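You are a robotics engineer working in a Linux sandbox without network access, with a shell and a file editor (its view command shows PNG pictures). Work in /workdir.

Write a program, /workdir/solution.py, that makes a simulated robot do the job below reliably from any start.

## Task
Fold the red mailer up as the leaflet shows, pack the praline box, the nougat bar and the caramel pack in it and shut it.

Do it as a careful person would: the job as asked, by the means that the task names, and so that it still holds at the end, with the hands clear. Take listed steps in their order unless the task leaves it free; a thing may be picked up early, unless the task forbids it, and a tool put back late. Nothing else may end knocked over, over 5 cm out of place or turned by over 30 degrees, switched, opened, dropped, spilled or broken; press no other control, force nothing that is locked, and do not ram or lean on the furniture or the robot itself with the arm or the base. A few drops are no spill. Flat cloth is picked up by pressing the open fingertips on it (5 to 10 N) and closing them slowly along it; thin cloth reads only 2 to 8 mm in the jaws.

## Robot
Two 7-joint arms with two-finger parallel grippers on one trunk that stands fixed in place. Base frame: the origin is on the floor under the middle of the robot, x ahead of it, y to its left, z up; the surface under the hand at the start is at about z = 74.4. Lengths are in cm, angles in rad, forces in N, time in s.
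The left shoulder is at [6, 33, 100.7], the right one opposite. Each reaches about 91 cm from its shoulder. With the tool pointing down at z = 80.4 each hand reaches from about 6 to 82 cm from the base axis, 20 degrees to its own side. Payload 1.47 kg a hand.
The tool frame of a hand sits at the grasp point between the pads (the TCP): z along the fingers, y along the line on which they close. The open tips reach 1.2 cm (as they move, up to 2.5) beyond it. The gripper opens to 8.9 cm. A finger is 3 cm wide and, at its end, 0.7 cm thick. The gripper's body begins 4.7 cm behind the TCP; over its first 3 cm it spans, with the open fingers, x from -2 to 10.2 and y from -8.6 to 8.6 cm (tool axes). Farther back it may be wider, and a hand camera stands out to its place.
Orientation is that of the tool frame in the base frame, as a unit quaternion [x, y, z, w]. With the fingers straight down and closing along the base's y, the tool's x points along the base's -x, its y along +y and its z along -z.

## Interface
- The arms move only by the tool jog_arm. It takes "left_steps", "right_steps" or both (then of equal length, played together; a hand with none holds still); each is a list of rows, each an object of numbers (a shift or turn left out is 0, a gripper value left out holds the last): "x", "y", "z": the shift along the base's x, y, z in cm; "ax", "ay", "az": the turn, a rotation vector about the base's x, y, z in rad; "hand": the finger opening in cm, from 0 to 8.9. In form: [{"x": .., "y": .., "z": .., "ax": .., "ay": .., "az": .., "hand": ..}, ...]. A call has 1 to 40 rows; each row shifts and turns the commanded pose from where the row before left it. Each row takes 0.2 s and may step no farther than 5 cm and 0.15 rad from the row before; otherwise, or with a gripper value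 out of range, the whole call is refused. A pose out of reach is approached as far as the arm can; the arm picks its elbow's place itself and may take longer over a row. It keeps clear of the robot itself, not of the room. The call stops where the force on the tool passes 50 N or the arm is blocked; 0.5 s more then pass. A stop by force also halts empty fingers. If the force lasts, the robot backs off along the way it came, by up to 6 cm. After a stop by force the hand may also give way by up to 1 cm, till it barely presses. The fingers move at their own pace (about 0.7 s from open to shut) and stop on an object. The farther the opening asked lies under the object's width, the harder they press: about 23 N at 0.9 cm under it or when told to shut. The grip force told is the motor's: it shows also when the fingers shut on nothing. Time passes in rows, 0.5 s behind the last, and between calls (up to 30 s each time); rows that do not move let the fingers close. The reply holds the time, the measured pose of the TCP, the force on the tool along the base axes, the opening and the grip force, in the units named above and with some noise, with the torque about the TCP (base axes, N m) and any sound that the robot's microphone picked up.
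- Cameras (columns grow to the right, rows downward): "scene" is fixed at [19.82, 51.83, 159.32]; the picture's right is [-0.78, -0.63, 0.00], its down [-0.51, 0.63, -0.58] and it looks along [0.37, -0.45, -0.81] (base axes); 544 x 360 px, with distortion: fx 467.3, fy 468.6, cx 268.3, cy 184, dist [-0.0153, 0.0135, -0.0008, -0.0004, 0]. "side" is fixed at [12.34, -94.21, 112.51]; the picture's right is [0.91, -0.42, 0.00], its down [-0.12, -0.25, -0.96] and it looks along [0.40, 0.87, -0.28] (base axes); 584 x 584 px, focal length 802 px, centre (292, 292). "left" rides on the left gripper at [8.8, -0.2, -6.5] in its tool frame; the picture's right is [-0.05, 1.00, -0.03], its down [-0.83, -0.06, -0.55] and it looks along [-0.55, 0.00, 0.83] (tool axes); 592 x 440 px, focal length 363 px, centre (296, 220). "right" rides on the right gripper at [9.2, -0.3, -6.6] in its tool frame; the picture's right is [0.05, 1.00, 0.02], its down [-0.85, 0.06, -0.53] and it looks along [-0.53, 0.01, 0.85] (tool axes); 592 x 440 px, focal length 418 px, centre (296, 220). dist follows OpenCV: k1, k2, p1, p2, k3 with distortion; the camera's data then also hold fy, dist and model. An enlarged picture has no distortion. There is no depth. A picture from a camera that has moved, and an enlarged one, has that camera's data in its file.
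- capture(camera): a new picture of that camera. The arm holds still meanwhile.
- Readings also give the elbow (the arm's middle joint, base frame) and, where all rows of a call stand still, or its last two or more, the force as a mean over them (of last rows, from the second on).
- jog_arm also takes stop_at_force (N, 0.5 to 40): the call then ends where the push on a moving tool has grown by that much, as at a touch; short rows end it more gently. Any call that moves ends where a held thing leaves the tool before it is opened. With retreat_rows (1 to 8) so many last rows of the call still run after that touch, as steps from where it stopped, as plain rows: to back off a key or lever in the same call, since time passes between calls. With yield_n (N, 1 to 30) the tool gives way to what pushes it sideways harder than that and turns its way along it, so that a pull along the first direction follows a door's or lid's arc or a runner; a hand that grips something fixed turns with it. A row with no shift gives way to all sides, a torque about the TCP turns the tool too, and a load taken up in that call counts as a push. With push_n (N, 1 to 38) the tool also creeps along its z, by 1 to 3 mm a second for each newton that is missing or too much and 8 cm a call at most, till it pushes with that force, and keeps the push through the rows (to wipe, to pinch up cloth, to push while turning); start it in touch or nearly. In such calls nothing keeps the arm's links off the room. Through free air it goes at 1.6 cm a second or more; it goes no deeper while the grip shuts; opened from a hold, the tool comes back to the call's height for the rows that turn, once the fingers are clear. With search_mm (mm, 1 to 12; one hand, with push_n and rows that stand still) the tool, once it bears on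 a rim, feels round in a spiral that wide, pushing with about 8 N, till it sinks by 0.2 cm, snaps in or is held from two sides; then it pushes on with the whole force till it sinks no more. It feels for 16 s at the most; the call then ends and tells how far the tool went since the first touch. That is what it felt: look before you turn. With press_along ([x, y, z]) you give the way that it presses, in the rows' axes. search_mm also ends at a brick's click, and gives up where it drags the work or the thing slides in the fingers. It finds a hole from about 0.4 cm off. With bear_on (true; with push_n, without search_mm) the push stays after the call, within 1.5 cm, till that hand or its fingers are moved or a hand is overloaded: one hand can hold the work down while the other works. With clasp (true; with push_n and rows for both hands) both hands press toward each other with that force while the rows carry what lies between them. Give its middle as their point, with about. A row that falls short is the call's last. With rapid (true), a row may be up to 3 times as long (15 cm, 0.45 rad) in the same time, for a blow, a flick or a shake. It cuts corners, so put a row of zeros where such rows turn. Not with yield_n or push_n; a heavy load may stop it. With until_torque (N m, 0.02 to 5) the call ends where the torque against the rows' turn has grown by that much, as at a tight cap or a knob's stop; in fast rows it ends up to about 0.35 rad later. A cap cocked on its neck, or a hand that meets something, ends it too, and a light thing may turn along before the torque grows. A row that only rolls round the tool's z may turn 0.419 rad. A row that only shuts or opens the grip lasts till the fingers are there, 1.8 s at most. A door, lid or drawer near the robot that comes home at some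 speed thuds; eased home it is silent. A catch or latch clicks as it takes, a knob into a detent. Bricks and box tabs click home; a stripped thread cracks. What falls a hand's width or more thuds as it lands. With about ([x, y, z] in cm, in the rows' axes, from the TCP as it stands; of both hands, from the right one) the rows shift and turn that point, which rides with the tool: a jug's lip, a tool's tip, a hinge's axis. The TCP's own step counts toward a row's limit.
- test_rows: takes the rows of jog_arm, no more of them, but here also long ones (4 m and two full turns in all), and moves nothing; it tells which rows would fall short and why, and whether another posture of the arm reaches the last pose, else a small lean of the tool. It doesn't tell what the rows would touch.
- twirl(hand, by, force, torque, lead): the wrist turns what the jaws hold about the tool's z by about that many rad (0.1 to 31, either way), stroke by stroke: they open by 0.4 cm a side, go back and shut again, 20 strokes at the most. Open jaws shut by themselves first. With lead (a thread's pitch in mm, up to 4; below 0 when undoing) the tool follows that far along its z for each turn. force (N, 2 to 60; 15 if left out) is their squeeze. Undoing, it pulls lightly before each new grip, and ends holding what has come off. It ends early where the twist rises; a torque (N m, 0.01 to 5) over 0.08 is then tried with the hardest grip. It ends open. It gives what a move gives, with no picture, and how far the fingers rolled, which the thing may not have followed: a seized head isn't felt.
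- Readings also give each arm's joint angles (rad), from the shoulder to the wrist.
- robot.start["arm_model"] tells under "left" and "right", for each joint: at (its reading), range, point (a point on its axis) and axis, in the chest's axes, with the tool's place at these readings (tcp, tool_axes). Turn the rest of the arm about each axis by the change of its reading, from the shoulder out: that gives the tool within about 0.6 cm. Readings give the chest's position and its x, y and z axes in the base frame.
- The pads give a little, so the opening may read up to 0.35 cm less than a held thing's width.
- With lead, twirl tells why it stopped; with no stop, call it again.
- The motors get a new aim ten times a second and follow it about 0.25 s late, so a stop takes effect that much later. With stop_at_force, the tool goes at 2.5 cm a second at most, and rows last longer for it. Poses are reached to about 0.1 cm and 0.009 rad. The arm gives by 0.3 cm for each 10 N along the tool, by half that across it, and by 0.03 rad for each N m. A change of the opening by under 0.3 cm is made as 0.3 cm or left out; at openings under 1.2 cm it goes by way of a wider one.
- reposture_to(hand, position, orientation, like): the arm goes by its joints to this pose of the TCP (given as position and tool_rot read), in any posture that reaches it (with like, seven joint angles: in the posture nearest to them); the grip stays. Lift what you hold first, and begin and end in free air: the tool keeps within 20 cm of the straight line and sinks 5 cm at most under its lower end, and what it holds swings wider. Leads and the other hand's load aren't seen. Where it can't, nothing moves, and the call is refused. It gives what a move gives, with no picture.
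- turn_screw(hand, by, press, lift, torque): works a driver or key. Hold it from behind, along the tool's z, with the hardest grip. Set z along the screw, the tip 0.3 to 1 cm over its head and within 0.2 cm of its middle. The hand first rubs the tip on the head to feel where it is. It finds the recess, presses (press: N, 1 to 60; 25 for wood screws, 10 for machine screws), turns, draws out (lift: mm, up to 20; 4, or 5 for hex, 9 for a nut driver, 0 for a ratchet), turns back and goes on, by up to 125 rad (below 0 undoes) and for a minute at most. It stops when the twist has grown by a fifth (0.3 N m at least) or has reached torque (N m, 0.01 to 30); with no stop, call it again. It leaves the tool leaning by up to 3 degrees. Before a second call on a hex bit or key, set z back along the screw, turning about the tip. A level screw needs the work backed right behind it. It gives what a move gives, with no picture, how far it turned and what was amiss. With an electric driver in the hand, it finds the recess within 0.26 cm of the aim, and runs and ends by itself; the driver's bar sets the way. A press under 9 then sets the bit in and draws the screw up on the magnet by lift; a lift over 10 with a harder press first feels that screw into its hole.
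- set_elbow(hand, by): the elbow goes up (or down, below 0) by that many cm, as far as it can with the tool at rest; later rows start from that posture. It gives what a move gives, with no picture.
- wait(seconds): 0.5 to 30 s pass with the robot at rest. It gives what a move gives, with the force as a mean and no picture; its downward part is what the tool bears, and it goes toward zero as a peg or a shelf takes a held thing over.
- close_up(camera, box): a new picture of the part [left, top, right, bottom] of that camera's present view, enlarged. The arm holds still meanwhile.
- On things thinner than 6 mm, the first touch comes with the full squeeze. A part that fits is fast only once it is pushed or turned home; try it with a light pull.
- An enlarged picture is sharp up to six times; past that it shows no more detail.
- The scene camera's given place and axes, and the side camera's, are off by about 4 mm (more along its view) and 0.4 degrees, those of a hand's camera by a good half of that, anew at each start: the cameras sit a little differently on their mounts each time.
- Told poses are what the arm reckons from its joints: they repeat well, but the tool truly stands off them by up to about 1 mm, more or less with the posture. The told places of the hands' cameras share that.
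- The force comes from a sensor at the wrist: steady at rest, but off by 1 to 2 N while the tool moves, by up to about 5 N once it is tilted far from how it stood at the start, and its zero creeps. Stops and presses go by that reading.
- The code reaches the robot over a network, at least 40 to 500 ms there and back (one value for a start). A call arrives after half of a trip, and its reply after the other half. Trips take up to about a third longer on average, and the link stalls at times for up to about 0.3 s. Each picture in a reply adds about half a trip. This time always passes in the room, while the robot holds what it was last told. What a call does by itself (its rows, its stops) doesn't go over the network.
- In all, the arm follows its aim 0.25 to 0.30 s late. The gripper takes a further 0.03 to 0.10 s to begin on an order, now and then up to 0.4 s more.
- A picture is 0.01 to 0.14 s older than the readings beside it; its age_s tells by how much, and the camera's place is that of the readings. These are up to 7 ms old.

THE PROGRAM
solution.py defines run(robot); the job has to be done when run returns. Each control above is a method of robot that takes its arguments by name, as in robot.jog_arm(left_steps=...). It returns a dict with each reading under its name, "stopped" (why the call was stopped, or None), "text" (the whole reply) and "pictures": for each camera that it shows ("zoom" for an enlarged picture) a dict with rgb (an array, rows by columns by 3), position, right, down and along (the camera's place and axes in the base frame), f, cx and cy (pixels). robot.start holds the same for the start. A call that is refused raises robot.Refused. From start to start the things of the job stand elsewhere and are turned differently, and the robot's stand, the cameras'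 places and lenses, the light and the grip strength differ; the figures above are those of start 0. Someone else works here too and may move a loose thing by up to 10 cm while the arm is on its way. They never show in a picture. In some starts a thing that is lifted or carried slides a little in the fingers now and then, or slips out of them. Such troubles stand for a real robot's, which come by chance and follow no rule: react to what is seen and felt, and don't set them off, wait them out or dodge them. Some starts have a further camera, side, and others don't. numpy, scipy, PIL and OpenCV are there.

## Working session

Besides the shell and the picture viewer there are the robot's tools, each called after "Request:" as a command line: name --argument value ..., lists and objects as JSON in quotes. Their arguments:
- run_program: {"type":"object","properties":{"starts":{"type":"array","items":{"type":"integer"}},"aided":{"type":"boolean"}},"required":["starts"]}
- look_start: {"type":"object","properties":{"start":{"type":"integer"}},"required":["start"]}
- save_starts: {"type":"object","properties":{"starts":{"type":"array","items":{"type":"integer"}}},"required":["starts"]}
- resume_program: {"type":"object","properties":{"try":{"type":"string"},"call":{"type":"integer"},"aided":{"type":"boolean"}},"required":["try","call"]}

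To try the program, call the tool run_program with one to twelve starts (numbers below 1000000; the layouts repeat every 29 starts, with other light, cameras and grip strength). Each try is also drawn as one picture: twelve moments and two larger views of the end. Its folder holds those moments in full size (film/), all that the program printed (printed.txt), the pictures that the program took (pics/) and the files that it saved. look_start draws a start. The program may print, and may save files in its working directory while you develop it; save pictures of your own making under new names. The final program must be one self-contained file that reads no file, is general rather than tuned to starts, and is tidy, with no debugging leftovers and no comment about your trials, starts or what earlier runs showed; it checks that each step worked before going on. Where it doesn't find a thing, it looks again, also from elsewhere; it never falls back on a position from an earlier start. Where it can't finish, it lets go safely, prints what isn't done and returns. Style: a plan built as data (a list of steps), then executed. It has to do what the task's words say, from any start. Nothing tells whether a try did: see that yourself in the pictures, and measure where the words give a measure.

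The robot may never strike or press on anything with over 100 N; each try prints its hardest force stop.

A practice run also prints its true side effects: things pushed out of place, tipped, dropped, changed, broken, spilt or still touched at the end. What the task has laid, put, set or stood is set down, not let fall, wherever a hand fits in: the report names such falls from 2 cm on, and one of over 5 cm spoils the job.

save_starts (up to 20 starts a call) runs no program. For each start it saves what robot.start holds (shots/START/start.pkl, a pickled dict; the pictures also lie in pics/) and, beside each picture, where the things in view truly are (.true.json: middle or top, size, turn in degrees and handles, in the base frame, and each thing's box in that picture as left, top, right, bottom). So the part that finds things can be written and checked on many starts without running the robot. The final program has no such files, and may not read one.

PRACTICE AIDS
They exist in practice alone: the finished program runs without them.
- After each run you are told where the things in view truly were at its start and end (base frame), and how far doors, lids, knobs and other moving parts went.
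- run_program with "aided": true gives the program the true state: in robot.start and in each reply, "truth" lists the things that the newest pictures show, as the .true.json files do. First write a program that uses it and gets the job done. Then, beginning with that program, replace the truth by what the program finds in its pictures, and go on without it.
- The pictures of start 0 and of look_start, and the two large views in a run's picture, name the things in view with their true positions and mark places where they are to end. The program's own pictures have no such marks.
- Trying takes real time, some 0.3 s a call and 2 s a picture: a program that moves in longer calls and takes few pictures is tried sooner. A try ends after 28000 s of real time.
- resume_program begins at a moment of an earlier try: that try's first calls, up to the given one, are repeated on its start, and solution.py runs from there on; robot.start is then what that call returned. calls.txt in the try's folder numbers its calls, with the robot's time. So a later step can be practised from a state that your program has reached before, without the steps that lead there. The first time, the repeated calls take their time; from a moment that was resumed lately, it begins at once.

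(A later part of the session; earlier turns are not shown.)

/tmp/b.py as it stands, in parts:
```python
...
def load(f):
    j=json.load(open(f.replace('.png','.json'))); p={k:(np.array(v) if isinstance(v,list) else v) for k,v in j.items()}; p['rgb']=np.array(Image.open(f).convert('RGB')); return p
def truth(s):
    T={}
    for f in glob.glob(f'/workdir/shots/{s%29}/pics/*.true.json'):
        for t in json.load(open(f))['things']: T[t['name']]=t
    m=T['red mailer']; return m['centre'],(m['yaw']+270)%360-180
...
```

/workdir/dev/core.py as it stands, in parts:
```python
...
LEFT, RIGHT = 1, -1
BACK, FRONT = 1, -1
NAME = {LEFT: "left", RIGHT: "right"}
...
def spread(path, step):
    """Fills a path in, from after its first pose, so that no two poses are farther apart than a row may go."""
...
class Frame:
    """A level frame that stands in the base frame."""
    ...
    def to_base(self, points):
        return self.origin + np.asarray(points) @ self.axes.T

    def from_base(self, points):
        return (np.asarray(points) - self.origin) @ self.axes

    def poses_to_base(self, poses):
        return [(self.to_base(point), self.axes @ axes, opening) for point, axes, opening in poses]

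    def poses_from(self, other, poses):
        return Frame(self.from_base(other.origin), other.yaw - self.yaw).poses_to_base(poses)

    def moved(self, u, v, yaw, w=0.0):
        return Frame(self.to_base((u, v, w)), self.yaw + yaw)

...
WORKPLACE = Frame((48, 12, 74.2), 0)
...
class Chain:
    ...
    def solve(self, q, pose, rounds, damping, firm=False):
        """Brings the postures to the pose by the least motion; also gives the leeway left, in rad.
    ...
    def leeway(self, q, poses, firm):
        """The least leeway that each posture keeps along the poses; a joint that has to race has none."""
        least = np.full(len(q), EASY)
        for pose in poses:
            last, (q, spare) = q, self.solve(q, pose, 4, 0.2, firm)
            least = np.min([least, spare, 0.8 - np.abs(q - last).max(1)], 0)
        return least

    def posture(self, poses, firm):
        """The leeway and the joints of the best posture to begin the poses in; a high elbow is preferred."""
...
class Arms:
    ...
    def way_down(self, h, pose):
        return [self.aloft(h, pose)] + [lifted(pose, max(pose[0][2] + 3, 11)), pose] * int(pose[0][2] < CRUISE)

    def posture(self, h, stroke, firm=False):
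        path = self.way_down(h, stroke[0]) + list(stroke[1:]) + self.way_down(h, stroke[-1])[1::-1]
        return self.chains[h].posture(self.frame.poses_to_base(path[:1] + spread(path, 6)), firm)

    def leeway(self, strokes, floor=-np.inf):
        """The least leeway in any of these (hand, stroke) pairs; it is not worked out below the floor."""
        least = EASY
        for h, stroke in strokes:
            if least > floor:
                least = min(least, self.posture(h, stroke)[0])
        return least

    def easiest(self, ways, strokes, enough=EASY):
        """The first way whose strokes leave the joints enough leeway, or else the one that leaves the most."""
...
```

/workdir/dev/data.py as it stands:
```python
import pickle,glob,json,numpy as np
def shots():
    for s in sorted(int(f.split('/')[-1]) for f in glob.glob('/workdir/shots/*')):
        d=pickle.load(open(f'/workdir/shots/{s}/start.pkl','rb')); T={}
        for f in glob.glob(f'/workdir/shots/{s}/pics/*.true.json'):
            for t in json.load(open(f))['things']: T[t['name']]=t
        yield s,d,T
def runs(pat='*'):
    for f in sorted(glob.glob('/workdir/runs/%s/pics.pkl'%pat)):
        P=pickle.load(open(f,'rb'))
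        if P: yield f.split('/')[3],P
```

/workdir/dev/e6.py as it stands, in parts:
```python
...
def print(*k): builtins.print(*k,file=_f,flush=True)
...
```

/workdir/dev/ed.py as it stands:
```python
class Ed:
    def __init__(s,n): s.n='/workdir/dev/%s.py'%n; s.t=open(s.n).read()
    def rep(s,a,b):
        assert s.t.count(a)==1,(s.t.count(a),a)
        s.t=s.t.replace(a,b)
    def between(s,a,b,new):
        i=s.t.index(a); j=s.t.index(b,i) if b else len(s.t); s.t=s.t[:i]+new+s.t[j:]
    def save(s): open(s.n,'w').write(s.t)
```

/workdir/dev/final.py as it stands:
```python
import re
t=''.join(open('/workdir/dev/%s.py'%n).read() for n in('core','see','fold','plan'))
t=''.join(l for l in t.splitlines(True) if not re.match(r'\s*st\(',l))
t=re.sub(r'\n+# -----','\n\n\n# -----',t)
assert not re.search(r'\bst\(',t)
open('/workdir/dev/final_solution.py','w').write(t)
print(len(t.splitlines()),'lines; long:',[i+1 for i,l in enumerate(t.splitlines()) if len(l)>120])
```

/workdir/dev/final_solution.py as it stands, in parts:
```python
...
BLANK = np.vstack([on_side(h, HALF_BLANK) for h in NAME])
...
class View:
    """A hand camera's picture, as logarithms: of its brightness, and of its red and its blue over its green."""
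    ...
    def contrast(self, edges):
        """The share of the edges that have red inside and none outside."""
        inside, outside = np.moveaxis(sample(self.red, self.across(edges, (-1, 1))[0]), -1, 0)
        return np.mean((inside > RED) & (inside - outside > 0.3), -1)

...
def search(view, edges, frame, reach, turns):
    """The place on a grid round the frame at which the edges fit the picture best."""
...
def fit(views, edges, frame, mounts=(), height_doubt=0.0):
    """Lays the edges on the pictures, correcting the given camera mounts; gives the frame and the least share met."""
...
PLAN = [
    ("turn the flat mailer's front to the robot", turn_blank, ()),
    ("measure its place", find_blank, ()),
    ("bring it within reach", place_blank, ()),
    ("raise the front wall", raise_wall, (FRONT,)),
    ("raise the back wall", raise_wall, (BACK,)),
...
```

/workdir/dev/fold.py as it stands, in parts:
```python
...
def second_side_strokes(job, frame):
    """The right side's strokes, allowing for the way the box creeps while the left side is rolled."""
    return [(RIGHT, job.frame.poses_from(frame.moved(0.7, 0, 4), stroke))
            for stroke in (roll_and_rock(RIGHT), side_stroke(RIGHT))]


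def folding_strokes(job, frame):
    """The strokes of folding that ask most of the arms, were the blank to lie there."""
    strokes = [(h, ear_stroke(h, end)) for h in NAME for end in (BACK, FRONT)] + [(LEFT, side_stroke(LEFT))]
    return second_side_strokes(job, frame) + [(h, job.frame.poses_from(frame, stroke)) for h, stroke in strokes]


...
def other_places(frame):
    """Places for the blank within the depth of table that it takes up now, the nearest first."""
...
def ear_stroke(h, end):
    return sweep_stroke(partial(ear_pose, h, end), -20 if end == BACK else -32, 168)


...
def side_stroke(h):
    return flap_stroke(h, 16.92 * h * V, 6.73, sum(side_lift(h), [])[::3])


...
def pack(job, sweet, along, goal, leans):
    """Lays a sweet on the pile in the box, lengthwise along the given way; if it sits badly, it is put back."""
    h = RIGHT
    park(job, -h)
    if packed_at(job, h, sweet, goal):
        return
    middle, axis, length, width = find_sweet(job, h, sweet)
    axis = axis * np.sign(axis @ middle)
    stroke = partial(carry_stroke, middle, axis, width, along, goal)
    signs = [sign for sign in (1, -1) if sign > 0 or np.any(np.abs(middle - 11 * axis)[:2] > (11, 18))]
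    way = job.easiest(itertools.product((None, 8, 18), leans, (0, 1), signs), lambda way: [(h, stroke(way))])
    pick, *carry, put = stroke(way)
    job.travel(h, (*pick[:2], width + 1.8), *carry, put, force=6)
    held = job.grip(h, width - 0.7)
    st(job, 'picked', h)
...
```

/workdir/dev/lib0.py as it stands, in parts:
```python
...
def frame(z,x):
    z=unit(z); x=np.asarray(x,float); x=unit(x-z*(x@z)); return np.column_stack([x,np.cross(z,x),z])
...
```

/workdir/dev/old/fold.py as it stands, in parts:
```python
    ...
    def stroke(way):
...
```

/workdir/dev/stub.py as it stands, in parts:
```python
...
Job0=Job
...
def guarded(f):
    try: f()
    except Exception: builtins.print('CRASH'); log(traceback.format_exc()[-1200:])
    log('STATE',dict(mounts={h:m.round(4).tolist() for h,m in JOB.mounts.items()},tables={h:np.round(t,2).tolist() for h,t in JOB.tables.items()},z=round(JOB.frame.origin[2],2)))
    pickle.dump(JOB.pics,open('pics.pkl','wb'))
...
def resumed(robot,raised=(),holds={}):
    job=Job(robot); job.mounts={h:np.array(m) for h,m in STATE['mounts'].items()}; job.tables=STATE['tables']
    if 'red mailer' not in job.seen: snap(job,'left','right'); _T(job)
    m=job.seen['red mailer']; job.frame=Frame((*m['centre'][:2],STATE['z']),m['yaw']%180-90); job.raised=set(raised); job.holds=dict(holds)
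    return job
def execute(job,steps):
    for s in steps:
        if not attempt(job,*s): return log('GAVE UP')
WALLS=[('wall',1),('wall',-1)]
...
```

Request:
run_program --starts '[18,134,47]' --aided true

```text
start 18: the program ran to its end; ended at 1358 s after 614 calls; force stops 0; side effects: none; picture: runs/108_start18/film.png
truly, at the start (base frame, cm): red mailer middle [62.4, 24.1, 74.8], turned 133.0 degrees; praline box middle [46.5, -10.6, 75.5], turned -65.0 degrees; red mailer inside top [62.2, 23.8, 75.0], turned 133.0 degrees; nougat bar middle [69.1, -3.5, 75.5], turned 137.0 degrees; caramel pack middle [67.6, -22.6, 75.5], turned -126.0 degrees; red mailer right outer wall middle [53.8, 33.5, 74.8], turned to -0.0 degrees (shut 90.0, open 0.0); red mailer right wall top middle [51.2, 36.3, 74.8], turned to 0.0 degrees (shut 90.0, open 0.0); red mailer right front ear middle [61.3, 38.9, 74.8], turned to -0.0 degrees (shut 90.0, open 0.0); red mailer right back ear middle [47.8, 26.4, 74.8], turned to 0.0 degrees (shut 90.0, open 0.0); red mailer right inner wall middle [48.7, 39.0, 74.8], turned to 0.0 degrees (shut 90.0, open 0.0); red mailer front wall middle [69.3, 30.4, 74.8], turned to 0.0 degrees (shut 90.0, open 0.0); red mailer back wall middle [55.6, 17.7, 74.8], turned to -0.0 degrees (shut 90.0, open 0.0); red mailer right lid wing middle [41.5, 19.4, 74.8], turned to 0.0 degrees (shut 90.0, open 0.0); red mailer lid middle [48.8, 11.5, 74.8], turned to -0.0 degrees (shut 90.0, open 0.0); red mailer left outer wall middle [71.1, 14.7, 74.8], turned to -0.0 degrees (shut 90.0, open 0.0); red mailer left front ear middle [77.1, 21.8, 74.8], turned to -0.0 degrees (shut 90.0, open 0.0)
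truly, at the end (base frame, cm): red mailer middle [54.8, 20.8, 74.8], turned -103.0 degrees; praline box middle [55.1, 20.5, 75.8], turned 166.0 degrees; red mailer inside top [55.2, 20.8, 75.0], turned -103.0 degrees; nougat bar middle [53.7, 20.8, 77.4], turned 76.0 degrees; caramel pack middle [53.5, 21.1, 79.1], turned -103.0 degrees; red mailer left wall top middle [56.8, 29.6, 81.7], turned to 91.7 degrees (shut 90.0, open 0.0); red mailer right wall top middle [52.9, 12.0, 81.7], turned to 86.9 degrees (shut 90.0, open 0.0); red mailer left outer wall middle [56.8, 30.0, 78.3], turned to 89.6 degrees (shut 90.0, open 0.0); red mailer left lid wing middle [56.6, 28.3, 79.0], turned to 101.4 degrees (shut 90.0, open 0.0); red mailer right outer wall middle [52.8, 11.7, 78.3], turned to 89.6 degrees (shut 90.0, open 0.0); red mailer right front ear middle [49.7, 12.7, 78.1], turned to 89.5 degrees (shut 90.0, open 0.0); red mailer left front ear middle [53.6, 30.3, 78.1], turned to 89.5 degrees (shut 90.0, open 0.0); red mailer left inner wall middle [56.7, 29.3, 78.3], turned to 87.7 degrees (shut 90.0, open 0.0); red mailer right lid wing middle [53.3, 13.3, 79.0], turned to 101.6 degrees (shut 90.0, open 0.0); red mailer right inner wall middle [52.9, 12.4, 78.3], turned to 92.5 degrees (shut 90.0, open 0.0); red mailer left back ear middle [59.9, 28.9, 78.1], turned to 89.5 degrees (shut 90.0, open 0.0)
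truly, parts that move: red mailer right outer wall turns from 90 (shut) to 0 (open) degrees: -0 at the start, -5.9 to 90.5 on the way, 89.6 at the end; red mailer right wall top turns from 90 (shut) to 0 (open) degrees: 0 at the start, -3.3 to 88.5 on the way, 86.9 at the end; red mailer right front ear turns from 90 (shut) to 0 (open) degrees: -0 at the start, -0 to 155.4 on the way, 89.5 at the end; red mailer right back ear turns from 90 (shut) to 0 (open) degrees: 0 at the start, -3 to 153.8 on the way, 89.5 at the end; red mailer right inner wall turns from 90 (shut) to 0 (open) degrees: 0 at the start, 0 to 129.8 on the way, 92.5 at the end; red mailer front wall turns from 90 (shut) to 0 (open) degrees: 0 at the start, 0 to 132.7 on the way, 89.6 at the end; red mailer back wall turns from 90 (shut) to 0 (open) degrees: -0 at the start, -0.1 to 132.1 on the way, 90.8 at the end; red mailer right lid wing turns from 90 (shut) to 0 (open) degrees: 0 at the start, -6.1 to 170.9 on the way, 101.6 at the end
The mailer is folded, packed and shut.

start 134: the program ran to its end; ended at 1313 s after 626 calls; force stops 0; side effects: none; picture: runs/108_start134/film.png
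truly, at the start (base frame, cm): red mailer middle [62.4, 24.1, 74.8], turned 133.0 degrees; praline box middle [46.5, -10.6, 75.5], turned -65.0 degrees; red mailer inside top [62.2, 23.8, 75.0], turned 133.0 degrees; nougat bar middle [69.1, -3.5, 75.5], turned 137.0 degrees; caramel pack middle [67.6, -22.6, 75.5], turned -126.0 degrees; red mailer right back ear middle [47.8, 26.4, 74.8], turned to 0.0 degrees (shut 90.0, open 0.0); red mailer right lid wing middle [41.5, 19.4, 74.8], turned to 0.0 degrees (shut 90.0, open 0.0); red mailer back wall middle [55.6, 17.7, 74.8], turned to -0.0 degrees (shut 90.0, open 0.0); red mailer lid middle [48.8, 11.5, 74.8], turned to -0.0 degrees (shut 90.0, open 0.0); red mailer right outer wall middle [53.8, 33.5, 74.8], turned to -0.0 degrees (shut 90.0, open 0.0); red mailer right wall top middle [51.2, 36.3, 74.8], turned to 0.0 degrees (shut 90.0, open 0.0); red mailer right inner wall middle [48.7, 39.0, 74.8], turned to 0.0 degrees (shut 90.0, open 0.0); red mailer tuck flap middle [42.3, 5.5, 74.8], turned to -0.0 degrees (shut 90.0, open 0.0); red mailer left back ear middle [63.6, 9.3, 74.8], turned to 0.0 degrees (shut 90.0, open 0.0); red mailer left lid wing middle [56.1, 3.6, 74.8], turned to 0.0 degrees (shut 90.0, open 0.0); red mailer right front ear middle [61.3, 38.9, 74.8], turned to -0.0 degrees (shut 90.0, open 0.0)
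truly, at the end (base frame, cm): red mailer middle [54.4, 22.0, 74.8], turned -102.0 degrees; praline box middle [55.0, 21.7, 75.8], turned -13.0 degrees; red mailer inside top [54.8, 21.9, 75.0], turned -102.0 degrees; nougat bar middle [53.3, 22.1, 77.4], turned 77.0 degrees; caramel pack middle [53.1, 22.1, 79.1], turned -104.0 degrees; red mailer left wall top middle [56.3, 30.8, 81.7], turned to 91.8 degrees (shut 90.0, open 0.0); red mailer right wall top middle [52.5, 13.2, 81.7], turned to 89.8 degrees (shut 90.0, open 0.0); red mailer left outer wall middle [56.3, 31.2, 78.3], turned to 89.6 degrees (shut 90.0, open 0.0); red mailer left lid wing middle [56.2, 29.6, 78.9], turned to 100.1 degrees (shut 90.0, open 0.0); red mailer right outer wall middle [52.4, 12.9, 78.3], turned to 89.6 degrees (shut 90.0, open 0.0); red mailer left front ear middle [53.1, 31.5, 78.2], turned to 89.5 degrees (shut 90.0, open 0.0); red mailer left inner wall middle [56.2, 30.5, 78.3], turned to 87.6 degrees (shut 90.0, open 0.0); red mailer right front ear middle [49.3, 13.9, 78.2], turned to 89.5 degrees (shut 90.0, open 0.0); red mailer right lid wing middle [52.9, 14.4, 78.9], turned to 99.9 degrees (shut 90.0, open 0.0); red mailer right inner wall middle [52.6, 13.6, 78.3], turned to 89.6 degrees (shut 90.0, open 0.0); red mailer left back ear middle [59.4, 30.1, 78.1], turned to 89.5 degrees (shut 90.0, open 0.0)
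truly, parts that move: red mailer right back ear turns from 90 (shut) to 0 (open) degrees: 0 at the start, -3.9 to 151.7 on the way, 89.5 at the end; red mailer right lid wing turns from 90 (shut) to 0 (open) degrees: 0 at the start, -5.7 to 167.1 on the way, 99.9 at the end; red mailer back wall turns from 90 (shut) to 0 (open) degrees: -0 at the start, -0.1 to 132.1 on the way, 90.8 at the end; red mailer lid turns from 90 (shut) to 0 (open) degrees: -0 at the start, -10.4 to 91.5 on the way, 91.5 at the end; red mailer right outer wall turns from 90 (shut) to 0 (open) degrees: -0 at the start, -5.7 to 90.5 on the way, 89.6 at the end; red mailer right wall top turns from 90 (shut) to 0 (open) degrees: 0 at the start, -2.9 to 91.7 on the way, 89.8 at the end; red mailer right inner wall turns from 90 (shut) to 0 (open) degrees: 0 at the start, 0 to 132 on the way, 89.6 at the end; red mailer tuck flap turns from 90 (shut) to 0 (open) degrees: -0 at the start, -0 to 111.5 on the way, 88.1 at the end
The mailer is folded, packed and shut.

start 47: the program ran to its end; ended at 1340 s after 602 calls; force stops 0; side effects: none; picture: runs/108_start47/film.png
truly, at the start (base frame, cm): red mailer middle [62.4, 24.1, 74.8], turned 133.0 degrees; praline box middle [46.5, -10.6, 75.5], turned -65.0 degrees; red mailer inside top [62.2, 23.8, 75.0], turned 133.0 degrees; nougat bar middle [69.1, -3.5, 75.5], turned 137.0 degrees; caramel pack middle [67.6, -22.6, 75.5], turned -126.0 degrees; red mailer right lid wing middle [41.5, 19.4, 74.8], turned to 0.0 degrees (shut 90.0, open 0.0); red mailer right back ear middle [47.8, 26.4, 74.8], turned to 0.0 degrees (shut 90.0, open 0.0); red mailer lid middle [48.8, 11.5, 74.8], turned to -0.0 degrees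 (shut 90.0, open 0.0); red mailer left lid wing middle [56.1, 3.6, 74.8], turned to 0.0 degrees (shut 90.0, open 0.0); red mailer back wall middle [55.6, 17.7, 74.8], turned to -0.0 degrees (shut 90.0, open 0.0); red mailer tuck flap middle [42.3, 5.5, 74.8], turned to -0.0 degrees (shut 90.0, open 0.0); blue t-shirt middle [60.2, -50.1, 76.8], its own corners (two of the hem, then the upper outer ends) [[55.0, -52.1, 75.0], [60.6, -49.6, 74.8], [63.1, -56.5, 74.8], [56.5, -38.4, 74.8]], the middle of its top edge [64.9, -46.9, 74.8], 22% lying open; red mailer right outer wall middle [53.8, 33.5, 74.8], turned to -0.0 degrees (shut 90.0, open 0.0); red mailer right wall top middle [51.2, 36.3, 74.8], turned to 0.0 degrees (shut 90.0, open 0.0); red mailer right inner wall middle [48.7, 39.0, 74.8], turned to 0.0 degrees (shut 90.0, open 0.0); red mailer left back ear middle [63.6, 9.3, 74.8], turned to 0.0 degrees (shut 90.0, open 0.0)
truly, at the end (base frame, cm): red mailer middle [53.3, 21.6, 74.8], turned -103.0 degrees; praline box middle [53.3, 21.5, 75.8], turned -14.0 degrees; red mailer inside top [53.7, 21.5, 75.0], turned -103.0 degrees; nougat bar middle [52.0, 21.9, 77.4], turned 76.0 degrees; caramel pack middle [52.0, 22.0, 79.1], turned -104.0 degrees; red mailer left wall top middle [55.4, 30.4, 81.7], turned to 91.8 degrees (shut 90.0, open 0.0); red mailer right wall top middle [51.2, 12.9, 81.7], turned to 88.7 degrees (shut 90.0, open 0.0); red mailer left outer wall middle [55.4, 30.7, 78.3], turned to 89.6 degrees (shut 90.0, open 0.0); red mailer left lid wing middle [55.2, 29.1, 79.0], turned to 100.4 degrees (shut 90.0, open 0.0); red mailer right outer wall middle [51.1, 12.5, 78.3], turned to 89.6 degrees (shut 90.0, open 0.0); red mailer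 right front ear middle [48.0, 13.6, 78.1], turned to 89.5 degrees (shut 90.0, open 0.0); red mailer right lid wing middle [51.6, 14.1, 79.0], turned to 100.1 degrees (shut 90.0, open 0.0); red mailer left front ear middle [52.2, 31.2, 78.1], turned to 89.5 degrees (shut 90.0, open 0.0); red mailer left inner wall middle [55.3, 30.0, 78.3], turned to 87.6 degrees (shut 90.0, open 0.0); red mailer right inner wall middle [51.3, 13.2, 78.3], turned to 90.7 degrees (shut 90.0, open 0.0); red mailer left back ear middle [58.5, 29.6, 78.1], turned to 89.5 degrees (shut 90.0, open 0.0)
truly, parts that move: red mailer right lid wing turns from 90 (shut) to 0 (open) degrees: 0 at the start, -5.7 to 168.4 on the way, 100.1 at the end; red mailer right back ear turns from 90 (shut) to 0 (open) degrees: 0 at the start, -3.7 to 153.3 on the way, 89.5 at the end; red mailer lid turns from 90 (shut) to 0 (open) degrees: -0 at the start, -9.7 to 91.5 on the way, 91.5 at the end; red mailer left lid wing turns from 90 (shut) to 0 (open) degrees: 0 at the start, 0 to 168.5 on the way, 100.4 at the end; red mailer back wall turns from 90 (shut) to 0 (open) degrees: -0 at the start, -0.1 to 131.8 on the way, 90.7 at the end; red mailer tuck flap turns from 90 (shut) to 0 (open) degrees: -0 at the start, -0 to 112.8 on the way, 88.1 at the end; red mailer right outer wall turns from 90 (shut) to 0 (open) degrees: -0 at the start, -5.8 to 90.5 on the way, 89.6 at the end; red mailer right wall top turns from 90 (shut) to 0 (open) degrees: 0 at the start, -3.1 to 90.9 on the way, 88.7 at the end
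The mailer is folded, packed and shut.
```

```bash
cd /workdir && dev/s; grep -h -E "spotted|item|on top|tight (left|right) (-|0.[01])" runs/108*/log.txt | cut -c1-130
```

```text
start134 found 0.89 dz 0.33 drags 5 takes 4 looks 0.96 0.96 0.97 card 0.00 0.00 0.00 0.00 0.00 0.00 0.00  rolls 3c 2c slid 0.49 0.04 0.23 packed 849 1035 1052 923 pile 0.3 bent -2.4 home -0.17
start18 found 0.84 dz 0.16 drags 4 takes 4 looks 0.97 0.97 0.97 card 0.00 0.00 0.00 0.00 0.00 0.00 0.00  rolls 2c 2c slid 0.02 -0.16 0.09 packed 936 1100 939 815 pile 0.1 bent -2.7 home -0.13
start47 found 0.84 dz -0.05 drags 4 takes 4 looks 0.95 0.95 0.95 card 0.00 0.00 0.00 0.00 0.00 0.00 0.00  rolls 2c 2c slid -0.09 -0.11 -0.25 packed 1000 1061 1040 1141 pile 0.5 bent -2.5 home -0.10
  spotted <62,24,-137>  [14.4 12.1  0.6] 43/0 
  spotted <60,26,-102>  [12.3 14.1  0.6] 78/0 
  spotted <57,25,-68>  [ 9.1 13.5  0.6] -68/0 
  spotted <53,22,-22>  [ 5.5 10.5  0.6] -22/0 
  tight left -0.01   [-0.1 -0.   0. ] 0/0 BW=58 FW=66 LBE=17 RBE=73
  item [ 46.46 -10.73] -65 9.23 5.01 true [46.5, -10.6, 75.5] -65.0 [9.3, 5.0]  [-0.   0.2  0. ] 0/0 
  item [77.33 -4.15] -104 11.32 3.59 true [77.4, -4.1, 75.5] 76.0 [11.2, 3.5]  [-0.1  0.2  0. ] 0/0 
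  tight right 0.00   [-0.1  0.2  0. ] 0/0 
  item [ 67.56 -22.65] 53 8.93 4.84 true [67.6, -22.6, 75.5] -126.0 [9.1, 4.9]  [-0.   0.2  0. ] 0/0 
  spotted <63,24,-137>  [14.4 12.1  0.6] 43/0 
  tight right 0.18   [0.2 1.8 0.7] 84/0 
  spotted <56,25,-81>  [ 7.3 12.9  0.6] -81/0 
  spotted <54,23,-37>  [ 5.7 11.1  0.6] -37/0 
  tight left -0.08   [-0.1  0.1  0.1] -0/0 BW=57 FW=65 LBE=15 RBE=74
  item [ 46.56 -10.72] -65 9.15 4.97 true [46.5, -10.6, 75.5] -65.0 [9.3, 5.0]  [-0.1  0.2  0.1] 0/0 
  item [77.11 -3.27] 70 11.52 3.76 true [77.1, -3.2, 75.5] 70.0 [11.2, 3.5]  [-0.2  0.2  0.1] 0/0 
  tight right 0.19   [-0.2  0.2  0.1] 0/0 
  item [ 67.65 -22.66] 53 9.12 5.00 true [67.6, -22.6, 75.5] -126.0 [9.1, 4.9]  [-0.2  0.2  0.1] 1/0 
  spotted <62,24,-137>  [14.4 12.1  0.6] 43/0 
  spotted <54,25,-81>  [ 6.8 13.2  0.6] -81/0 
  spotted <53,23,-39>  [ 5.5 11.4  0.6] -39/0 
  item [ 46.42 -10.64] -64 9.27 5.03 true [46.5, -10.6, 75.5] -65.0 [9.3, 5.0]  [0.1 0.  0.2] -0/0 
  item [76.62 -2.75] 69 11.42 3.66 true [76.7, -2.9, 75.5] 68.0 [11.2, 3.5]  [ 0.1 -0.   0.2] -0/0 
  item [ 67.58 -22.5 ] 53 9.00 4.88 true [67.6, -22.6, 75.5] -126.0 [9.1, 4.9]  [ 0.1 -0.   0.2] -0/0 
```

```bash
cd /workdir/dev && sed -i 's/    middle, axis, length, width = find_sweet(job, h, sweet)/    middle, axis, length, width = sweet_within_reach(job, h, sweet)/' fold.py && cd .. && grep -h "out of reach" runs/10[678]*/log.txt | cut -c1-200; grep "==" runs/108_start134/log.txt | tr '\n' ';'; cat > dev/e19.py <<'E'
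def run(robot):
    def f():
        job=resumed(robot,WALLS+[('side',1),('side',-1)]); execute(job,PLAN[15:16])
    guarded(f)
E
dev/rs 108_start134 e19.py; sed -n '/== bring it/,/== raise the front/p;/== fold the left back/,/== fold the left front/p' runs/108_start18/log.txt | cut -c1-150
```

```text
   ! 253 jog_arm ['left hand out of reach, approached as far as the arm can: row 5 (row 5: the arm is stretched; short by 1.2 cm and 0.0 rad)'] ['l'] [-0.4, -0.1, -0.1] [-2.6, -0.8, 25.1] [([52.7, 21.
== turn the flat mailer's front to the robot 0 0;== measure its place 69 170;== bring it within reach 90 207;== raise the front wall 151 320;== raise the back wall 183 394;== fold the right back ear in 226 492;== fold the right front ear in 248 544;== fold the left back ear in 260 576;== fold the left front ear in 283 630;== raise the left side wall 295 662;== roll the left inner wall in 321 720;== raise the right side wall 372 822;== roll the right inner wall in 401 887;== bring the box within reach 454 968;== pack the praline box 455 968;== pack the nougat bar 483 1014;== pack the caramel pack 511 1069;== fold the left wing in 539 1113;== fold the right wing in 556 1158;== clear the way for the wings 578 1209;== shut the lid 580 1209;== bring it within reach 69 158
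  look right 0.97  [0.  0.1 0.1] 0/0 
  look right 0.97  [0.  0.1 0.1] 0/0 
  way 0.29 <52,21,-19>  [0.  0.1 0.1] 0/0 
   ! 79 jog_arm ['row 3 (left hand): LEFT'] ['l'] [-0.2, -0.5, -0.9] [0.1, -0.3, 0.5] [([53.8, 23.1], -127.0)]
  dragged from <54,23,-37> to <52,21,-19> l F[2.  1.5 6.7] w5.03 r F[-3.4  1.5  8. ] w5.08 [ 0.2 -2.3  0.1] 16/0 
  look right 0.97  [-0.1  0.1  0.1] 0/0 
  look right 0.97  [-0.1  0.2  0.1] 0/0 
   ! 106 jog_arm ['row 3 (left hand): LEFT'] ['l'] [-0.4, 0.3, -0.2] [-0.3, -0.6, -0.1] [([52.5, 21.1], -110.0)]
  dragged from <52,21,-20> to <52,21,-19> l F[2.5 0.8 5.5] w4.96 r F[-1.5  0.3  8.3] w5.03 [-0.2  0.1  0.1] 0/0 
  look right 0.97  [-0.1  0.2  0.1] -0/0 
  look right 0.97  [-0.1  0.2  0.1] -0/0 
== raise the front wall 131 292
== fold the left back ear in 239 559
   ! 240 jog_arm ['row 3 (left hand): LEFT'] ['l'] [-0.6, -0.5, -0.5] [-0.5, 0.0, -0.2] [([52.5, 21.5], -111.0)]
  look left 1.00  [-0.1  0.1  0.1] -0/0 LBE=15 RBE=74
  look left 1.00  [-0.1  0.1  0.1] -0/0 BW=57 FW=65 LBE=15 RBE=74
  tight left -0.08   [-0.1  0.1  0.1] -0/0 BW=57 FW=65 LBE=15 RBE=74
   ! 253 jog_arm ['left hand out of reach, approached as far as the arm can: row 5 (row 5: the arm is stretched; short by 1.2 cm and 0.0 rad)'] ['l'] 
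  swept l F[-0.7  0.1  0. ] w0.00 [-0.1  0.1  0.1] -0/0 BW=60 FW=65 LBE=156 RBE=74
  card 0.00  [-0.1  0.1  0.1] -0/0 BW=60 FW=65 RBE=74
== fold the left front ear in 262 619
```

Request:
resume_program --try "108_start134" --call 483 --aided true

```text
start 134: the program ran to its end; ended at 1096 s after 42 calls; force stops 0; side effects: none; picture: runs/109_start134/film.png
truly, at the start (base frame, cm): red mailer middle [62.4, 24.1, 74.8], turned 133.0 degrees; praline box middle [46.5, -10.6, 75.5], turned -65.0 degrees; red mailer inside top [62.2, 23.8, 75.0], turned 133.0 degrees; nougat bar middle [69.1, -3.5, 75.5], turned 137.0 degrees; caramel pack middle [67.6, -22.6, 75.5], turned -126.0 degrees; red mailer right back ear middle [47.8, 26.4, 74.8], turned to 0.0 degrees (shut 90.0, open 0.0); red mailer right lid wing middle [41.5, 19.4, 74.8], turned to 0.0 degrees (shut 90.0, open 0.0); red mailer back wall middle [55.6, 17.7, 74.8], turned to -0.0 degrees (shut 90.0, open 0.0); red mailer lid middle [48.8, 11.5, 74.8], turned to -0.0 degrees (shut 90.0, open 0.0); red mailer right outer wall middle [53.8, 33.5, 74.8], turned to -0.0 degrees (shut 90.0, open 0.0); red mailer right wall top middle [51.2, 36.3, 74.8], turned to 0.0 degrees (shut 90.0, open 0.0); red mailer right inner wall middle [48.7, 39.0, 74.8], turned to 0.0 degrees (shut 90.0, open 0.0); red mailer tuck flap middle [42.3, 5.5, 74.8], turned to -0.0 degrees (shut 90.0, open 0.0); red mailer left back ear middle [63.6, 9.3, 74.8], turned to 0.0 degrees (shut 90.0, open 0.0); red mailer left lid wing middle [56.1, 3.6, 74.8], turned to 0.0 degrees (shut 90.0, open 0.0); red mailer right front ear middle [61.3, 38.9, 74.8], turned to -0.0 degrees (shut 90.0, open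 0.0)
truly, at the end (base frame, cm): red mailer middle [53.8, 22.5, 74.8], turned -104.0 degrees; praline box middle [54.5, 22.2, 75.8], turned -14.0 degrees; red mailer inside top [54.2, 22.4, 75.0], turned -104.0 degrees; nougat bar middle [52.7, 22.8, 77.4], turned 75.0 degrees; caramel pack middle [67.6, -22.6, 75.5], turned -126.0 degrees; red mailer left lid wing middle [62.3, 31.5, 87.5], turned to 1.2 degrees (shut 90.0, open 0.0); red mailer right lid wing middle [57.2, 10.6, 87.5], turned to -1.4 degrees (shut 90.0, open 0.0); red mailer tuck flap middle [60.0, 21.0, 96.3], turned to 0.1 degrees (shut 90.0, open 0.0); red mailer left wall top middle [56.0, 31.3, 81.7], turned to 92.9 degrees (shut 90.0, open 0.0); red mailer right wall top middle [51.6, 13.8, 81.7], turned to 90.8 degrees (shut 90.0, open 0.0); red mailer lid middle [59.8, 21.0, 87.5], turned to -1.2 degrees (shut 90.0, open 0.0); red mailer left outer wall middle [56.0, 31.6, 78.3], turned to 89.6 degrees (shut 90.0, open 0.0); red mailer left front ear middle [52.8, 32.1, 78.1], turned to 89.5 degrees (shut 90.0, open 0.0); red mailer right outer wall middle [51.5, 13.5, 78.3], turned to 89.6 degrees (shut 90.0, open 0.0); red mailer left inner wall middle [55.9, 30.9, 78.3], turned to 86.5 degrees (shut 90.0, open 0.0); red mailer right front ear middle [48.5, 14.6, 78.1], turned to 89.5 degrees (shut 90.0, open 0.0)
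truly, parts that move: red mailer right back ear turns from 90 (shut) to 0 (open) degrees: 0 at the start, -3.9 to 151.7 on the way, 89.5 at the end; red mailer right lid wing turns from 90 (shut) to 0 (open) degrees: 0 at the start, -5.7 to 1 on the way, -1.4 at the end; red mailer back wall turns from 90 (shut) to 0 (open) degrees: -0 at the start, -0.1 to 132.1 on the way, 89.3 at the end; red mailer lid turns from 90 (shut) to 0 (open) degrees: -0 at the start, -10.4 to 0.1 on the way, -1.2 at the end; red mailer right outer wall turns from 90 (shut) to 0 (open) degrees: -0 at the start, -5.7 to 90.5 on the way, 89.6 at the end; red mailer right wall top turns from 90 (shut) to 0 (open) degrees: 0 at the start, -2.9 to 91.7 on the way, 90.8 at the end; red mailer right inner wall turns from 90 (shut) to 0 (open) degrees: 0 at the start, 0 to 132 on the way, 88.6 at the end; red mailer tuck flap turns from 90 (shut) to 0 (open) degrees: -0 at the start, -0 to 0.1 on the way, 0.1 at the end
```

```bash
cd /workdir && cat runs/109*/log.txt | grep -v "way 0.30" | cut -c1-150; cat > /tmp/c.py <<'E'
import sys,os,pickle; os.chdir('/tmp')
S={}; exec(''.join(open('/workdir/dev/%s.py'%n).read() for n in('core','see','fold','plan','stub')),S); globals().update({k:v for k,v in S.items() if k[0]!='_'})
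class R: start=pickle.load(open('/workdir/shots/18/start.pkl','rb'))
job=Job0(R)
for x,y,yaw in((52.5,21.5,-21),(52.5,21.1,-20),(52,21,-19),(52,21,-17),(52,21,-15),(52,21,-10),(52,21,-5),(52,18,-15),(50,21,-20)):
    job.frame=Frame((x,y,74.65),yaw)
    print(x,y,yaw,[round(float(job.posture(h,s)[0]),2) for h,s in folding_strokes(job,job.frame)])
job.frame=Frame((52.5,21.5,74.65),-21); h=1; stroke=ear_stroke(1,1)
path = job.way_down(h, stroke[0]) + list(stroke[1:]) + job.way_down(h, stroke[-1])[1::-1]
P=job.frame.poses_to_base(path[:1] + spread(path, 6)); c=job.chains[h]; q=c.posture(P,False)[1][None]
for p in P:
    q,sp=c.solve(q,p,4,0.2); print(job.frame.from_base(p[0]).round(1),q[0],sp)
E
python3 /tmp/c.py
```

```text
== pack the nougat bar 0 1015
  look right 1.00  [-0.1  0.1  0. ] 0/0 
  packed 0  [-0.1  0.1  0. ] 0/0 
  item [77.29 -4.2 ] -104 11.32 3.58 true [77.4, -4.1, 75.5] 76.0 [11.2, 3.5]  [-0.1  0.1  0. ] 0/0 
  tight right 0.19   [-0.1  0.1  0. ] 0/0 
  on top [ 24.18 -23.79   4.27] r F[ 1.2 -0.1  1.9] w0.00 [-0.1  0.1  0. ] 0/0 
  item [72.09 -6.42] 75 11.25 3.57 true [72.2, -6.3, 75.5] 75.0 [11.2, 3.5]  [-0.1  0.1  0. ] 0/0 
  picked r F[-0.1 -1.2 -0.1] w3.35 [-0.1  0.1  0. ] 0/0 
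  slid 0.07 true [-1.2  0.1  9.1] 75.0 [11.2, 3.5] r F[ 0.  -0.8 -0.7] w3.35 [-0.1  0.1  0. ] 0/0 
  look left 1.00  [-0.2 -0.1  0. ] -0/0 
  laid 0.02 true [-1.2  0.2  2.6] 75.0 [11.2, 3.5] r F[-0.  -0.7 -0.8] w3.35 [-0.1  0.1  0. ] 0/0 
  look right 1.00  [-0.   0.2  0. ] 1/0 
  packed 1036  [-0.   0.2  0. ] 1/0 
STATE {'mounts': {1: [-0.3228, -0.1166, -0.136, -0.0004, -0.0032, 0.0006], -1: [0.0965, 0.001, -0.0568, 0.0012, -0.0003, 0.0004]}, 'tables': {1: [0.28
52.5 21.5 -21 [0.3, 0.3, 0.04, 0.3, 0.3, 0.3, 0.3]
52.5 21.1 -20 [0.3, 0.3, 0.06, 0.3, 0.3, 0.3, 0.3]
52 21 -19 [0.3, 0.3, 0.26, 0.3, 0.3, 0.3, 0.3]
52 21 -17 [0.3, 0.3, 0.3, 0.3, 0.3, 0.3, 0.3]
52 21 -15 [0.3, 0.3, 0.3, 0.3, 0.3, 0.3, 0.3]
52 21 -10 [0.3, 0.3, 0.3, 0.3, 0.3, 0.3, 0.3]
52 21 -5 [0.3, 0.3, 0.3, 0.3, 0.3, 0.3, 0.3]
52 18 -15 [0.3, 0.3, 0.3, 0.3, 0.3, 0.3, 0.3]
50 21 -20 [0.3, 0.3, 0.3, 0.3, 0.3, 0.3, 0.3]
[ 1.5 14.9 31. ] [-0.06  0.63 -0.28  0.94  0.51  2.02  1.05] [0.41]
[ 3.6 15.8 26. ] [-0.06  0.71 -0.27  0.94  0.51  1.94  1.02] [0.41]
[ 5.8 16.7 21. ] [-0.07  0.83 -0.26  0.89  0.53  1.88  1.01] [0.37]
[ 7.9 17.7 16. ] [-0.09  0.99 -0.24  0.76  0.54  1.85  1.01] [0.26]
[10.1 18.6 11. ] [-0.15  1.18 -0.12  0.54  0.47  1.84  1.06] [0.04]
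[10.1 18.6  5.9] [-0.15  1.25 -0.12  0.56  0.47  1.77  1.03] [0.06]
[ 9.5 14.4  4.9] [-0.05  1.03 -0.14  0.98  0.49  1.56  0.99] [0.35]
[ 8.6 14.9  4.9] [-0.06  1.   -0.15  1.04  0.49  1.55  0.96] [0.38]
[ 7.7 15.2  4.9] [-0.06  0.97 -0.16  1.1   0.49  1.53  0.94] [0.41]
[ 6.7 15.2  4.8] [-0.05  0.88 -0.16  1.25  0.5   1.43  0.88] [0.49]
[ 6.1 15.   4.8] [-0.05  0.81 -0.16  1.39  0.53  1.33  0.81] [0.55]
[ 5.4 14.9  4.7] [-0.06  0.74 -0.15  1.51  0.56  1.24  0.74] [0.6]
[ 4.8 14.7  4.6] [-0.06  0.68 -0.14  1.61  0.6   1.15  0.67] [0.65]
[ 4.2 14.4  4.5] [-0.07  0.63 -0.12  1.72  0.64  1.06  0.6 ] [0.69]
[ 3.5 14.1  4.5] [-0.09  0.58 -0.11  1.81  0.7   0.99  0.51] [0.72]
[ 2.8 13.7  4.5] [-0.1   0.53 -0.09  1.9   0.76  0.92  0.43] [0.75]
[ 2.2 13.2  4.5] [-0.1   0.5  -0.08  1.95  0.78  0.88  0.4 ] [0.77]
[ 1.7 12.6  4.5] [-0.1   0.47 -0.07  2.    0.8   0.84  0.38] [0.79]
[ 1.3 11.8  4.5] [-0.09  0.44 -0.06  2.05  0.82  0.8   0.36] [0.81]
[ 1.  11.2  4.5] [-0.08  0.42 -0.05  2.09  0.85  0.77  0.33] [0.81]
[ 0.9 10.5  4.5] [-0.08  0.4  -0.04  2.12  0.88  0.73  0.31] [0.78]
[0.8 9.7 4.5] [-0.07  0.38 -0.03  2.15  0.91  0.69  0.29] [0.76]
[0.9 9.  4.5] [-0.06  0.37 -0.01  2.18  0.94  0.66  0.27] [0.73]
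[1.1 8.2 4.5] [-0.05  0.36  0.    2.2   0.97  0.62  0.25] [0.7]
[1.5 7.5 4.5] [-0.04  0.35  0.02  2.21  1.01  0.59  0.24] [0.67]
[2.  6.8 4.5] [-0.03  0.35  0.03  2.22  1.04  0.55  0.22] [0.64]
[2.6 6.3 4.5] [-0.02  0.36  0.05  2.21  1.06  0.53  0.22] [0.62]
[3.4 5.9 4.5] [-0.01  0.37  0.05  2.19  1.05  0.53  0.24] [0.62]
[3.4 5.9 4.5] [-0.01  0.37  0.05  2.19  1.05  0.53  0.24] [0.62]
[2.2 6.6 4.5] [-0.03  0.35  0.04  2.22  1.06  0.54  0.21] [0.62]
[1.4 7.6 4.5] [-0.05  0.34  0.03  2.23  1.06  0.55  0.19] [0.64]
[0.9 8.7 4.5] [-0.07  0.34  0.02  2.23  1.04  0.57  0.17] [0.65]
[0.8 9.9 4.5] [-0.08  0.35  0.01  2.21  1.03  0.59  0.17] [0.67]
[ 1.  11.1  4.5] [-0.09  0.37 -0.01  2.19  1.01  0.61  0.17] [0.69]
[ 1.4 12.1  4.5] [-0.1   0.39 -0.02  2.15  0.99  0.63  0.17] [0.7]
[ 2.2 13.2  4.5] [-0.11  0.42 -0.03  2.11  0.97  0.65  0.19] [0.72]
[ 2.2 13.2  7.7] [-0.1   0.34 -0.05  2.11  0.91  0.7   0.26] [0.75]
[ 2.2 13.2 11. ] [-0.09  0.28 -0.07  2.11  0.85  0.75  0.34] [0.79]
[ 2.2 13.2 16. ] [-0.08  0.18 -0.09  2.09  0.76  0.84  0.44] [0.84]
[ 2.2 13.2 21. ] [-0.08  0.11 -0.11  2.04  0.69  0.93  0.54] [0.87]
[ 2.2 13.2 26. ] [-0.08  0.06 -0.12  1.96  0.63  1.04  0.63] [0.86]
[ 2.2 13.2 31. ] [-0.08  0.03 -0.12  1.86  0.59  1.15  0.7 ] [0.82]
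```

```bash
cd /workdir && cat > /tmp/c.py <<'E'
import sys,os,pickle; os.chdir('/tmp'); sys.path.insert(0,'/workdir/dev')
from data import shots
S={}; exec(''.join(open('/workdir/dev/%s.py'%n).read() for n in('core','see','fold','plan','stub')),S); globals().update({k:v for k,v in S.items() if k[0]!='_'})
S['st']=lambda *k,**w:0
def new(job,frame):
    ears=[(h, job.frame.poses_from(frame.moved(max(end,0),0,0), ear_stroke(h, end))) for h in NAME for end in (BACK, FRONT)]
    return second_side_strokes(job, frame)+ears+[(LEFT, job.frame.poses_from(frame, side_stroke(LEFT)))]
for s,d,T in shots():
    if s>26 or s%2!=int(sys.argv[1]): continue
    class R: start=d
    job=Job0(R); m=T['red mailer']; job.frame=Frame((*m['centre'][:2],m['centre'][2]-.15),m['yaw']+90)
    if s==18: job.frame=Frame((53.6,23.1,74.65),-38)
    out=[]
    for f in(folding_strokes,new):
        l=job.leeway(f(job,job.frame)); g=job.frame if l>.14 else job.easiest(other_places(job.frame),partial(f,job),.24)
        out.append('%.2f'%l+('' if l>.14 else ' -> %s %.2f'%(g,job.leeway(f(job,g)))))
    print(s,job.frame,*out,sep=' | ',flush=True)
E
python3 /tmp/c.py 0 > /tmp/c0 & python3 /tmp/c.py 1 > /tmp/c1; wait; sort -n /tmp/c0 /tmp/c1
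```

```text
0 | <43,3,3> | 0.30 | 0.30
1 | <34,11,-30> | 0.11 -> <34,10,-15> 0.30 | 0.11 -> <34,10,-15> 0.30
2 | <41,18,0> | 0.30 | 0.30
3 | <50,13,12> | 0.30 | 0.30
4 | <57,24,-47> | -0.57 -> <52,20,-12> 0.30 | -0.57 -> <52,20,-12> 0.30
5 | <45,23,-15> | 0.30 | 0.30
6 | <44,17,0> | 0.30 | 0.30
7 | <49,27,8> | 0.30 | 0.26
8 | <52,10,-3> | 0.30 | 0.30
9 | <44,25,19> | 0.29 | 0.26
10 | <38,22,3> | 0.28 | 0.28
11 | <48,19,-3> | 0.30 | 0.30
12 | <34,18,3> | -0.04 -> <36,11,0> 0.17 | -0.04 -> <36,11,0> 0.17
13 | <52,21,-2> | 0.30 | 0.30
14 | <36,14,-22> | 0.25 | 0.25
15 | <46,13,46> | -0.29 -> <42,14,0> 0.30 | -0.30 -> <41,16,12> 0.24
16 | <47,27,-15> | 0.30 | 0.30
17 | <40,20,11> | 0.28 | 0.29
18 | <54,23,-38> | -0.26 -> <52,21,-19> 0.30 | -0.25 -> <51,21,-19> 0.25
19 | <36,20,-7> | 0.30 | 0.30
20 | <43,8,17> | 0.10 -> <44,8,13> 0.27 | 0.15
21 | <41,18,2> | 0.30 | 0.30
22 | <38,29,49> | -0.47 -> <33,31,0> 0.30 | -0.47 -> <33,31,0> 0.30
23 | <41,0,28> | -0.01 -> <41,-1,14> 0.30 | 0.03 -> <41,-2,21> 0.25
24 | <38,4,16> | -0.11 -> <39,2,4> 0.26 | -0.09 -> <39,4,4> 0.28
25 | <50,17,-11> | 0.30 | 0.30
26 | <38,13,41> | -0.79 -> <35,12,0> 0.10 | -0.79 -> <35,10,0> 0.11
```

```bash
cd /workdir/dev && cat > /tmp/e.py <<'E'
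import sys; sys.path.insert(0,'/workdir/dev')
from ed import Ed
e=Ed('fold')
e.rep('''    """The strokes of folding that ask most of the arms, were the blank to lie there."""
    strokes = [(h, ear_stroke(h, end)) for h in NAME for end in (BACK, FRONT)] + [(LEFT, side_stroke(LEFT))]
''','''    """The strokes of folding that ask most of the arms, were the blank to lie there or creep a little farther off."""
    strokes = [(h, ear_stroke(h, end)) for h in NAME for end in (BACK, FRONT)] + [(LEFT, side_stroke(LEFT))]
    strokes += [(h, Frame(1.2 * U, 0).poses_to_base(ear_stroke(h, BACK)[:1])) for h in NAME]
''')
e.save()
E
python3 /tmp/e.py; sed -i 's/for f in(folding_strokes,new)/for f in(folding_strokes,)/' /tmp/c.py; python3 /tmp/c.py 0 > /tmp/c0 & python3 /tmp/c.py 1 > /tmp/c1; wait; sort -n /tmp/c0 /tmp/c1 | grep -v "| 0.30$"; python3 final.py; python3 -m pyflakes final_solution.py 2>&1 | head; diff <(cat old/v100/fold.py) fold.py | grep -c '^[<>]'
```

```text
1 | <34,11,-30> | 0.11 -> <34,10,-15> 0.30
4 | <57,24,-47> | -0.57 -> <52,20,-12> 0.30
9 | <44,25,19> | 0.28
10 | <38,22,3> | 0.28
12 | <34,18,3> | -0.04 -> <36,11,0> 0.17
14 | <36,14,-22> | 0.25
15 | <46,13,46> | -0.31 -> <42,14,0> 0.30
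17 | <40,20,11> | 0.28
18 | <54,23,-38> | -0.26 -> <51,21,-19> 0.30
20 | <43,8,17> | 0.10 -> <44,8,13> 0.27
22 | <38,29,49> | -0.47 -> <33,31,0> 0.30
23 | <41,0,28> | -0.01 -> <41,-1,14> 0.30
24 | <38,4,16> | -0.11 -> <39,2,4> 0.26
26 | <38,13,41> | -0.79 -> <35,12,0> 0.10
1405 lines; long: []
python3.13: No module named pyflakes
87
```

```bash
cd /workdir && cat > /tmp/d.py <<'E'
import sys; sys.path.insert(0,'/tmp')
from b import *
out=[]
for r in sorted(sum((glob.glob('/workdir/runs/%s'%a) for a in sys.argv[1:]),[])):
    s=int(r.split('start')[1]); fs=sorted(glob.glob(r+'/pics/*_left.png'))[1:]
    if not fs: continue
    view=View(load(fs[0]),np.zeros(6))
    g=search(view, BLANK, WORKPLACE.moved(0, 6, 0), 25, range(-180,180,4)); fr,met=fit([view],BLANK,g,(),1); c,yaw=truth(s)
    ok=np.hypot(*(fr.origin[:2]-c[:2]))<1.2 and abs(fr.yaw-yaw)<2.5
    out.append('%d:%s%.2f/%.2f/%.2f'%(s,'' if ok else 'BAD',met,view.contrast(g.to_base(BLANK)),view.contrast(fr.moved(0,0,180).to_base(BLANK))))
print(*out)
E
python3 /tmp/d.py '082_*' '090_*' '106_*' > /tmp/d0 & python3 /tmp/d.py '100_*' '101_*' '108_*' > /tmp/d1; wait; cat /tmp/d0 /tmp/d1
```

```text
61:0.98/0.87/0.55 64:0.97/0.93/0.55 66:0.98/0.78/0.55 68:0.90/0.89/0.47 69:0.98/0.80/0.55 71:0.98/0.79/0.55 72:0.85/0.90/0.49 88:0.87/0.90/0.48 91:0.98/0.82/0.55 94:0.92/0.79/0.49 96:0.88/0.79/0.37 99:0.91/0.96/0.51 101:0.83/0.78/0.47 66:0.98/0.78/0.55 68:0.90/0.90/0.48 87:0.87/0.84/0.39 89:0.97/0.97/0.56 90:0.98/0.93/0.55 92:0.95/0.78/0.54 93:0.98/0.98/0.55 95:0.97/0.88/0.55 97:0.88/0.84/0.46 98:0.98/0.94/0.55 99:0.92/0.96/0.51 46:0.92/0.85/0.41 47:0.98/0.99/0.55 51:0.87/0.66/0.28 76:0.98/0.77/0.36
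117:0.86/0.89/0.47 120:0.98/0.70/0.52 121:0.93/0.61/0.52 123:0.93/0.67/0.51 125:0.89/0.83/0.47 126:0.90/0.79/0.47 128:0.94/0.93/0.51 129:0.96/0.83/0.55 130:0.83/0.77/0.49 150:0.97/0.80/0.55 15:0.97/0.86/0.55 16:0.93/0.89/0.50 17:0.96/0.85/0.43 18:0.98/0.95/0.55 19:0.88/0.95/0.52 20:0.85/0.97/0.55 21:0.97/0.87/0.52 22:0.83/0.60/0.29 23:0.87/0.96/0.55 24:0.88/0.95/0.55 25:0.98/0.98/0.54 26:0.90/0.70/0.48 134:0.97/0.76/0.35 18:0.98/0.96/0.55 47:0.98/0.99/0.55
```

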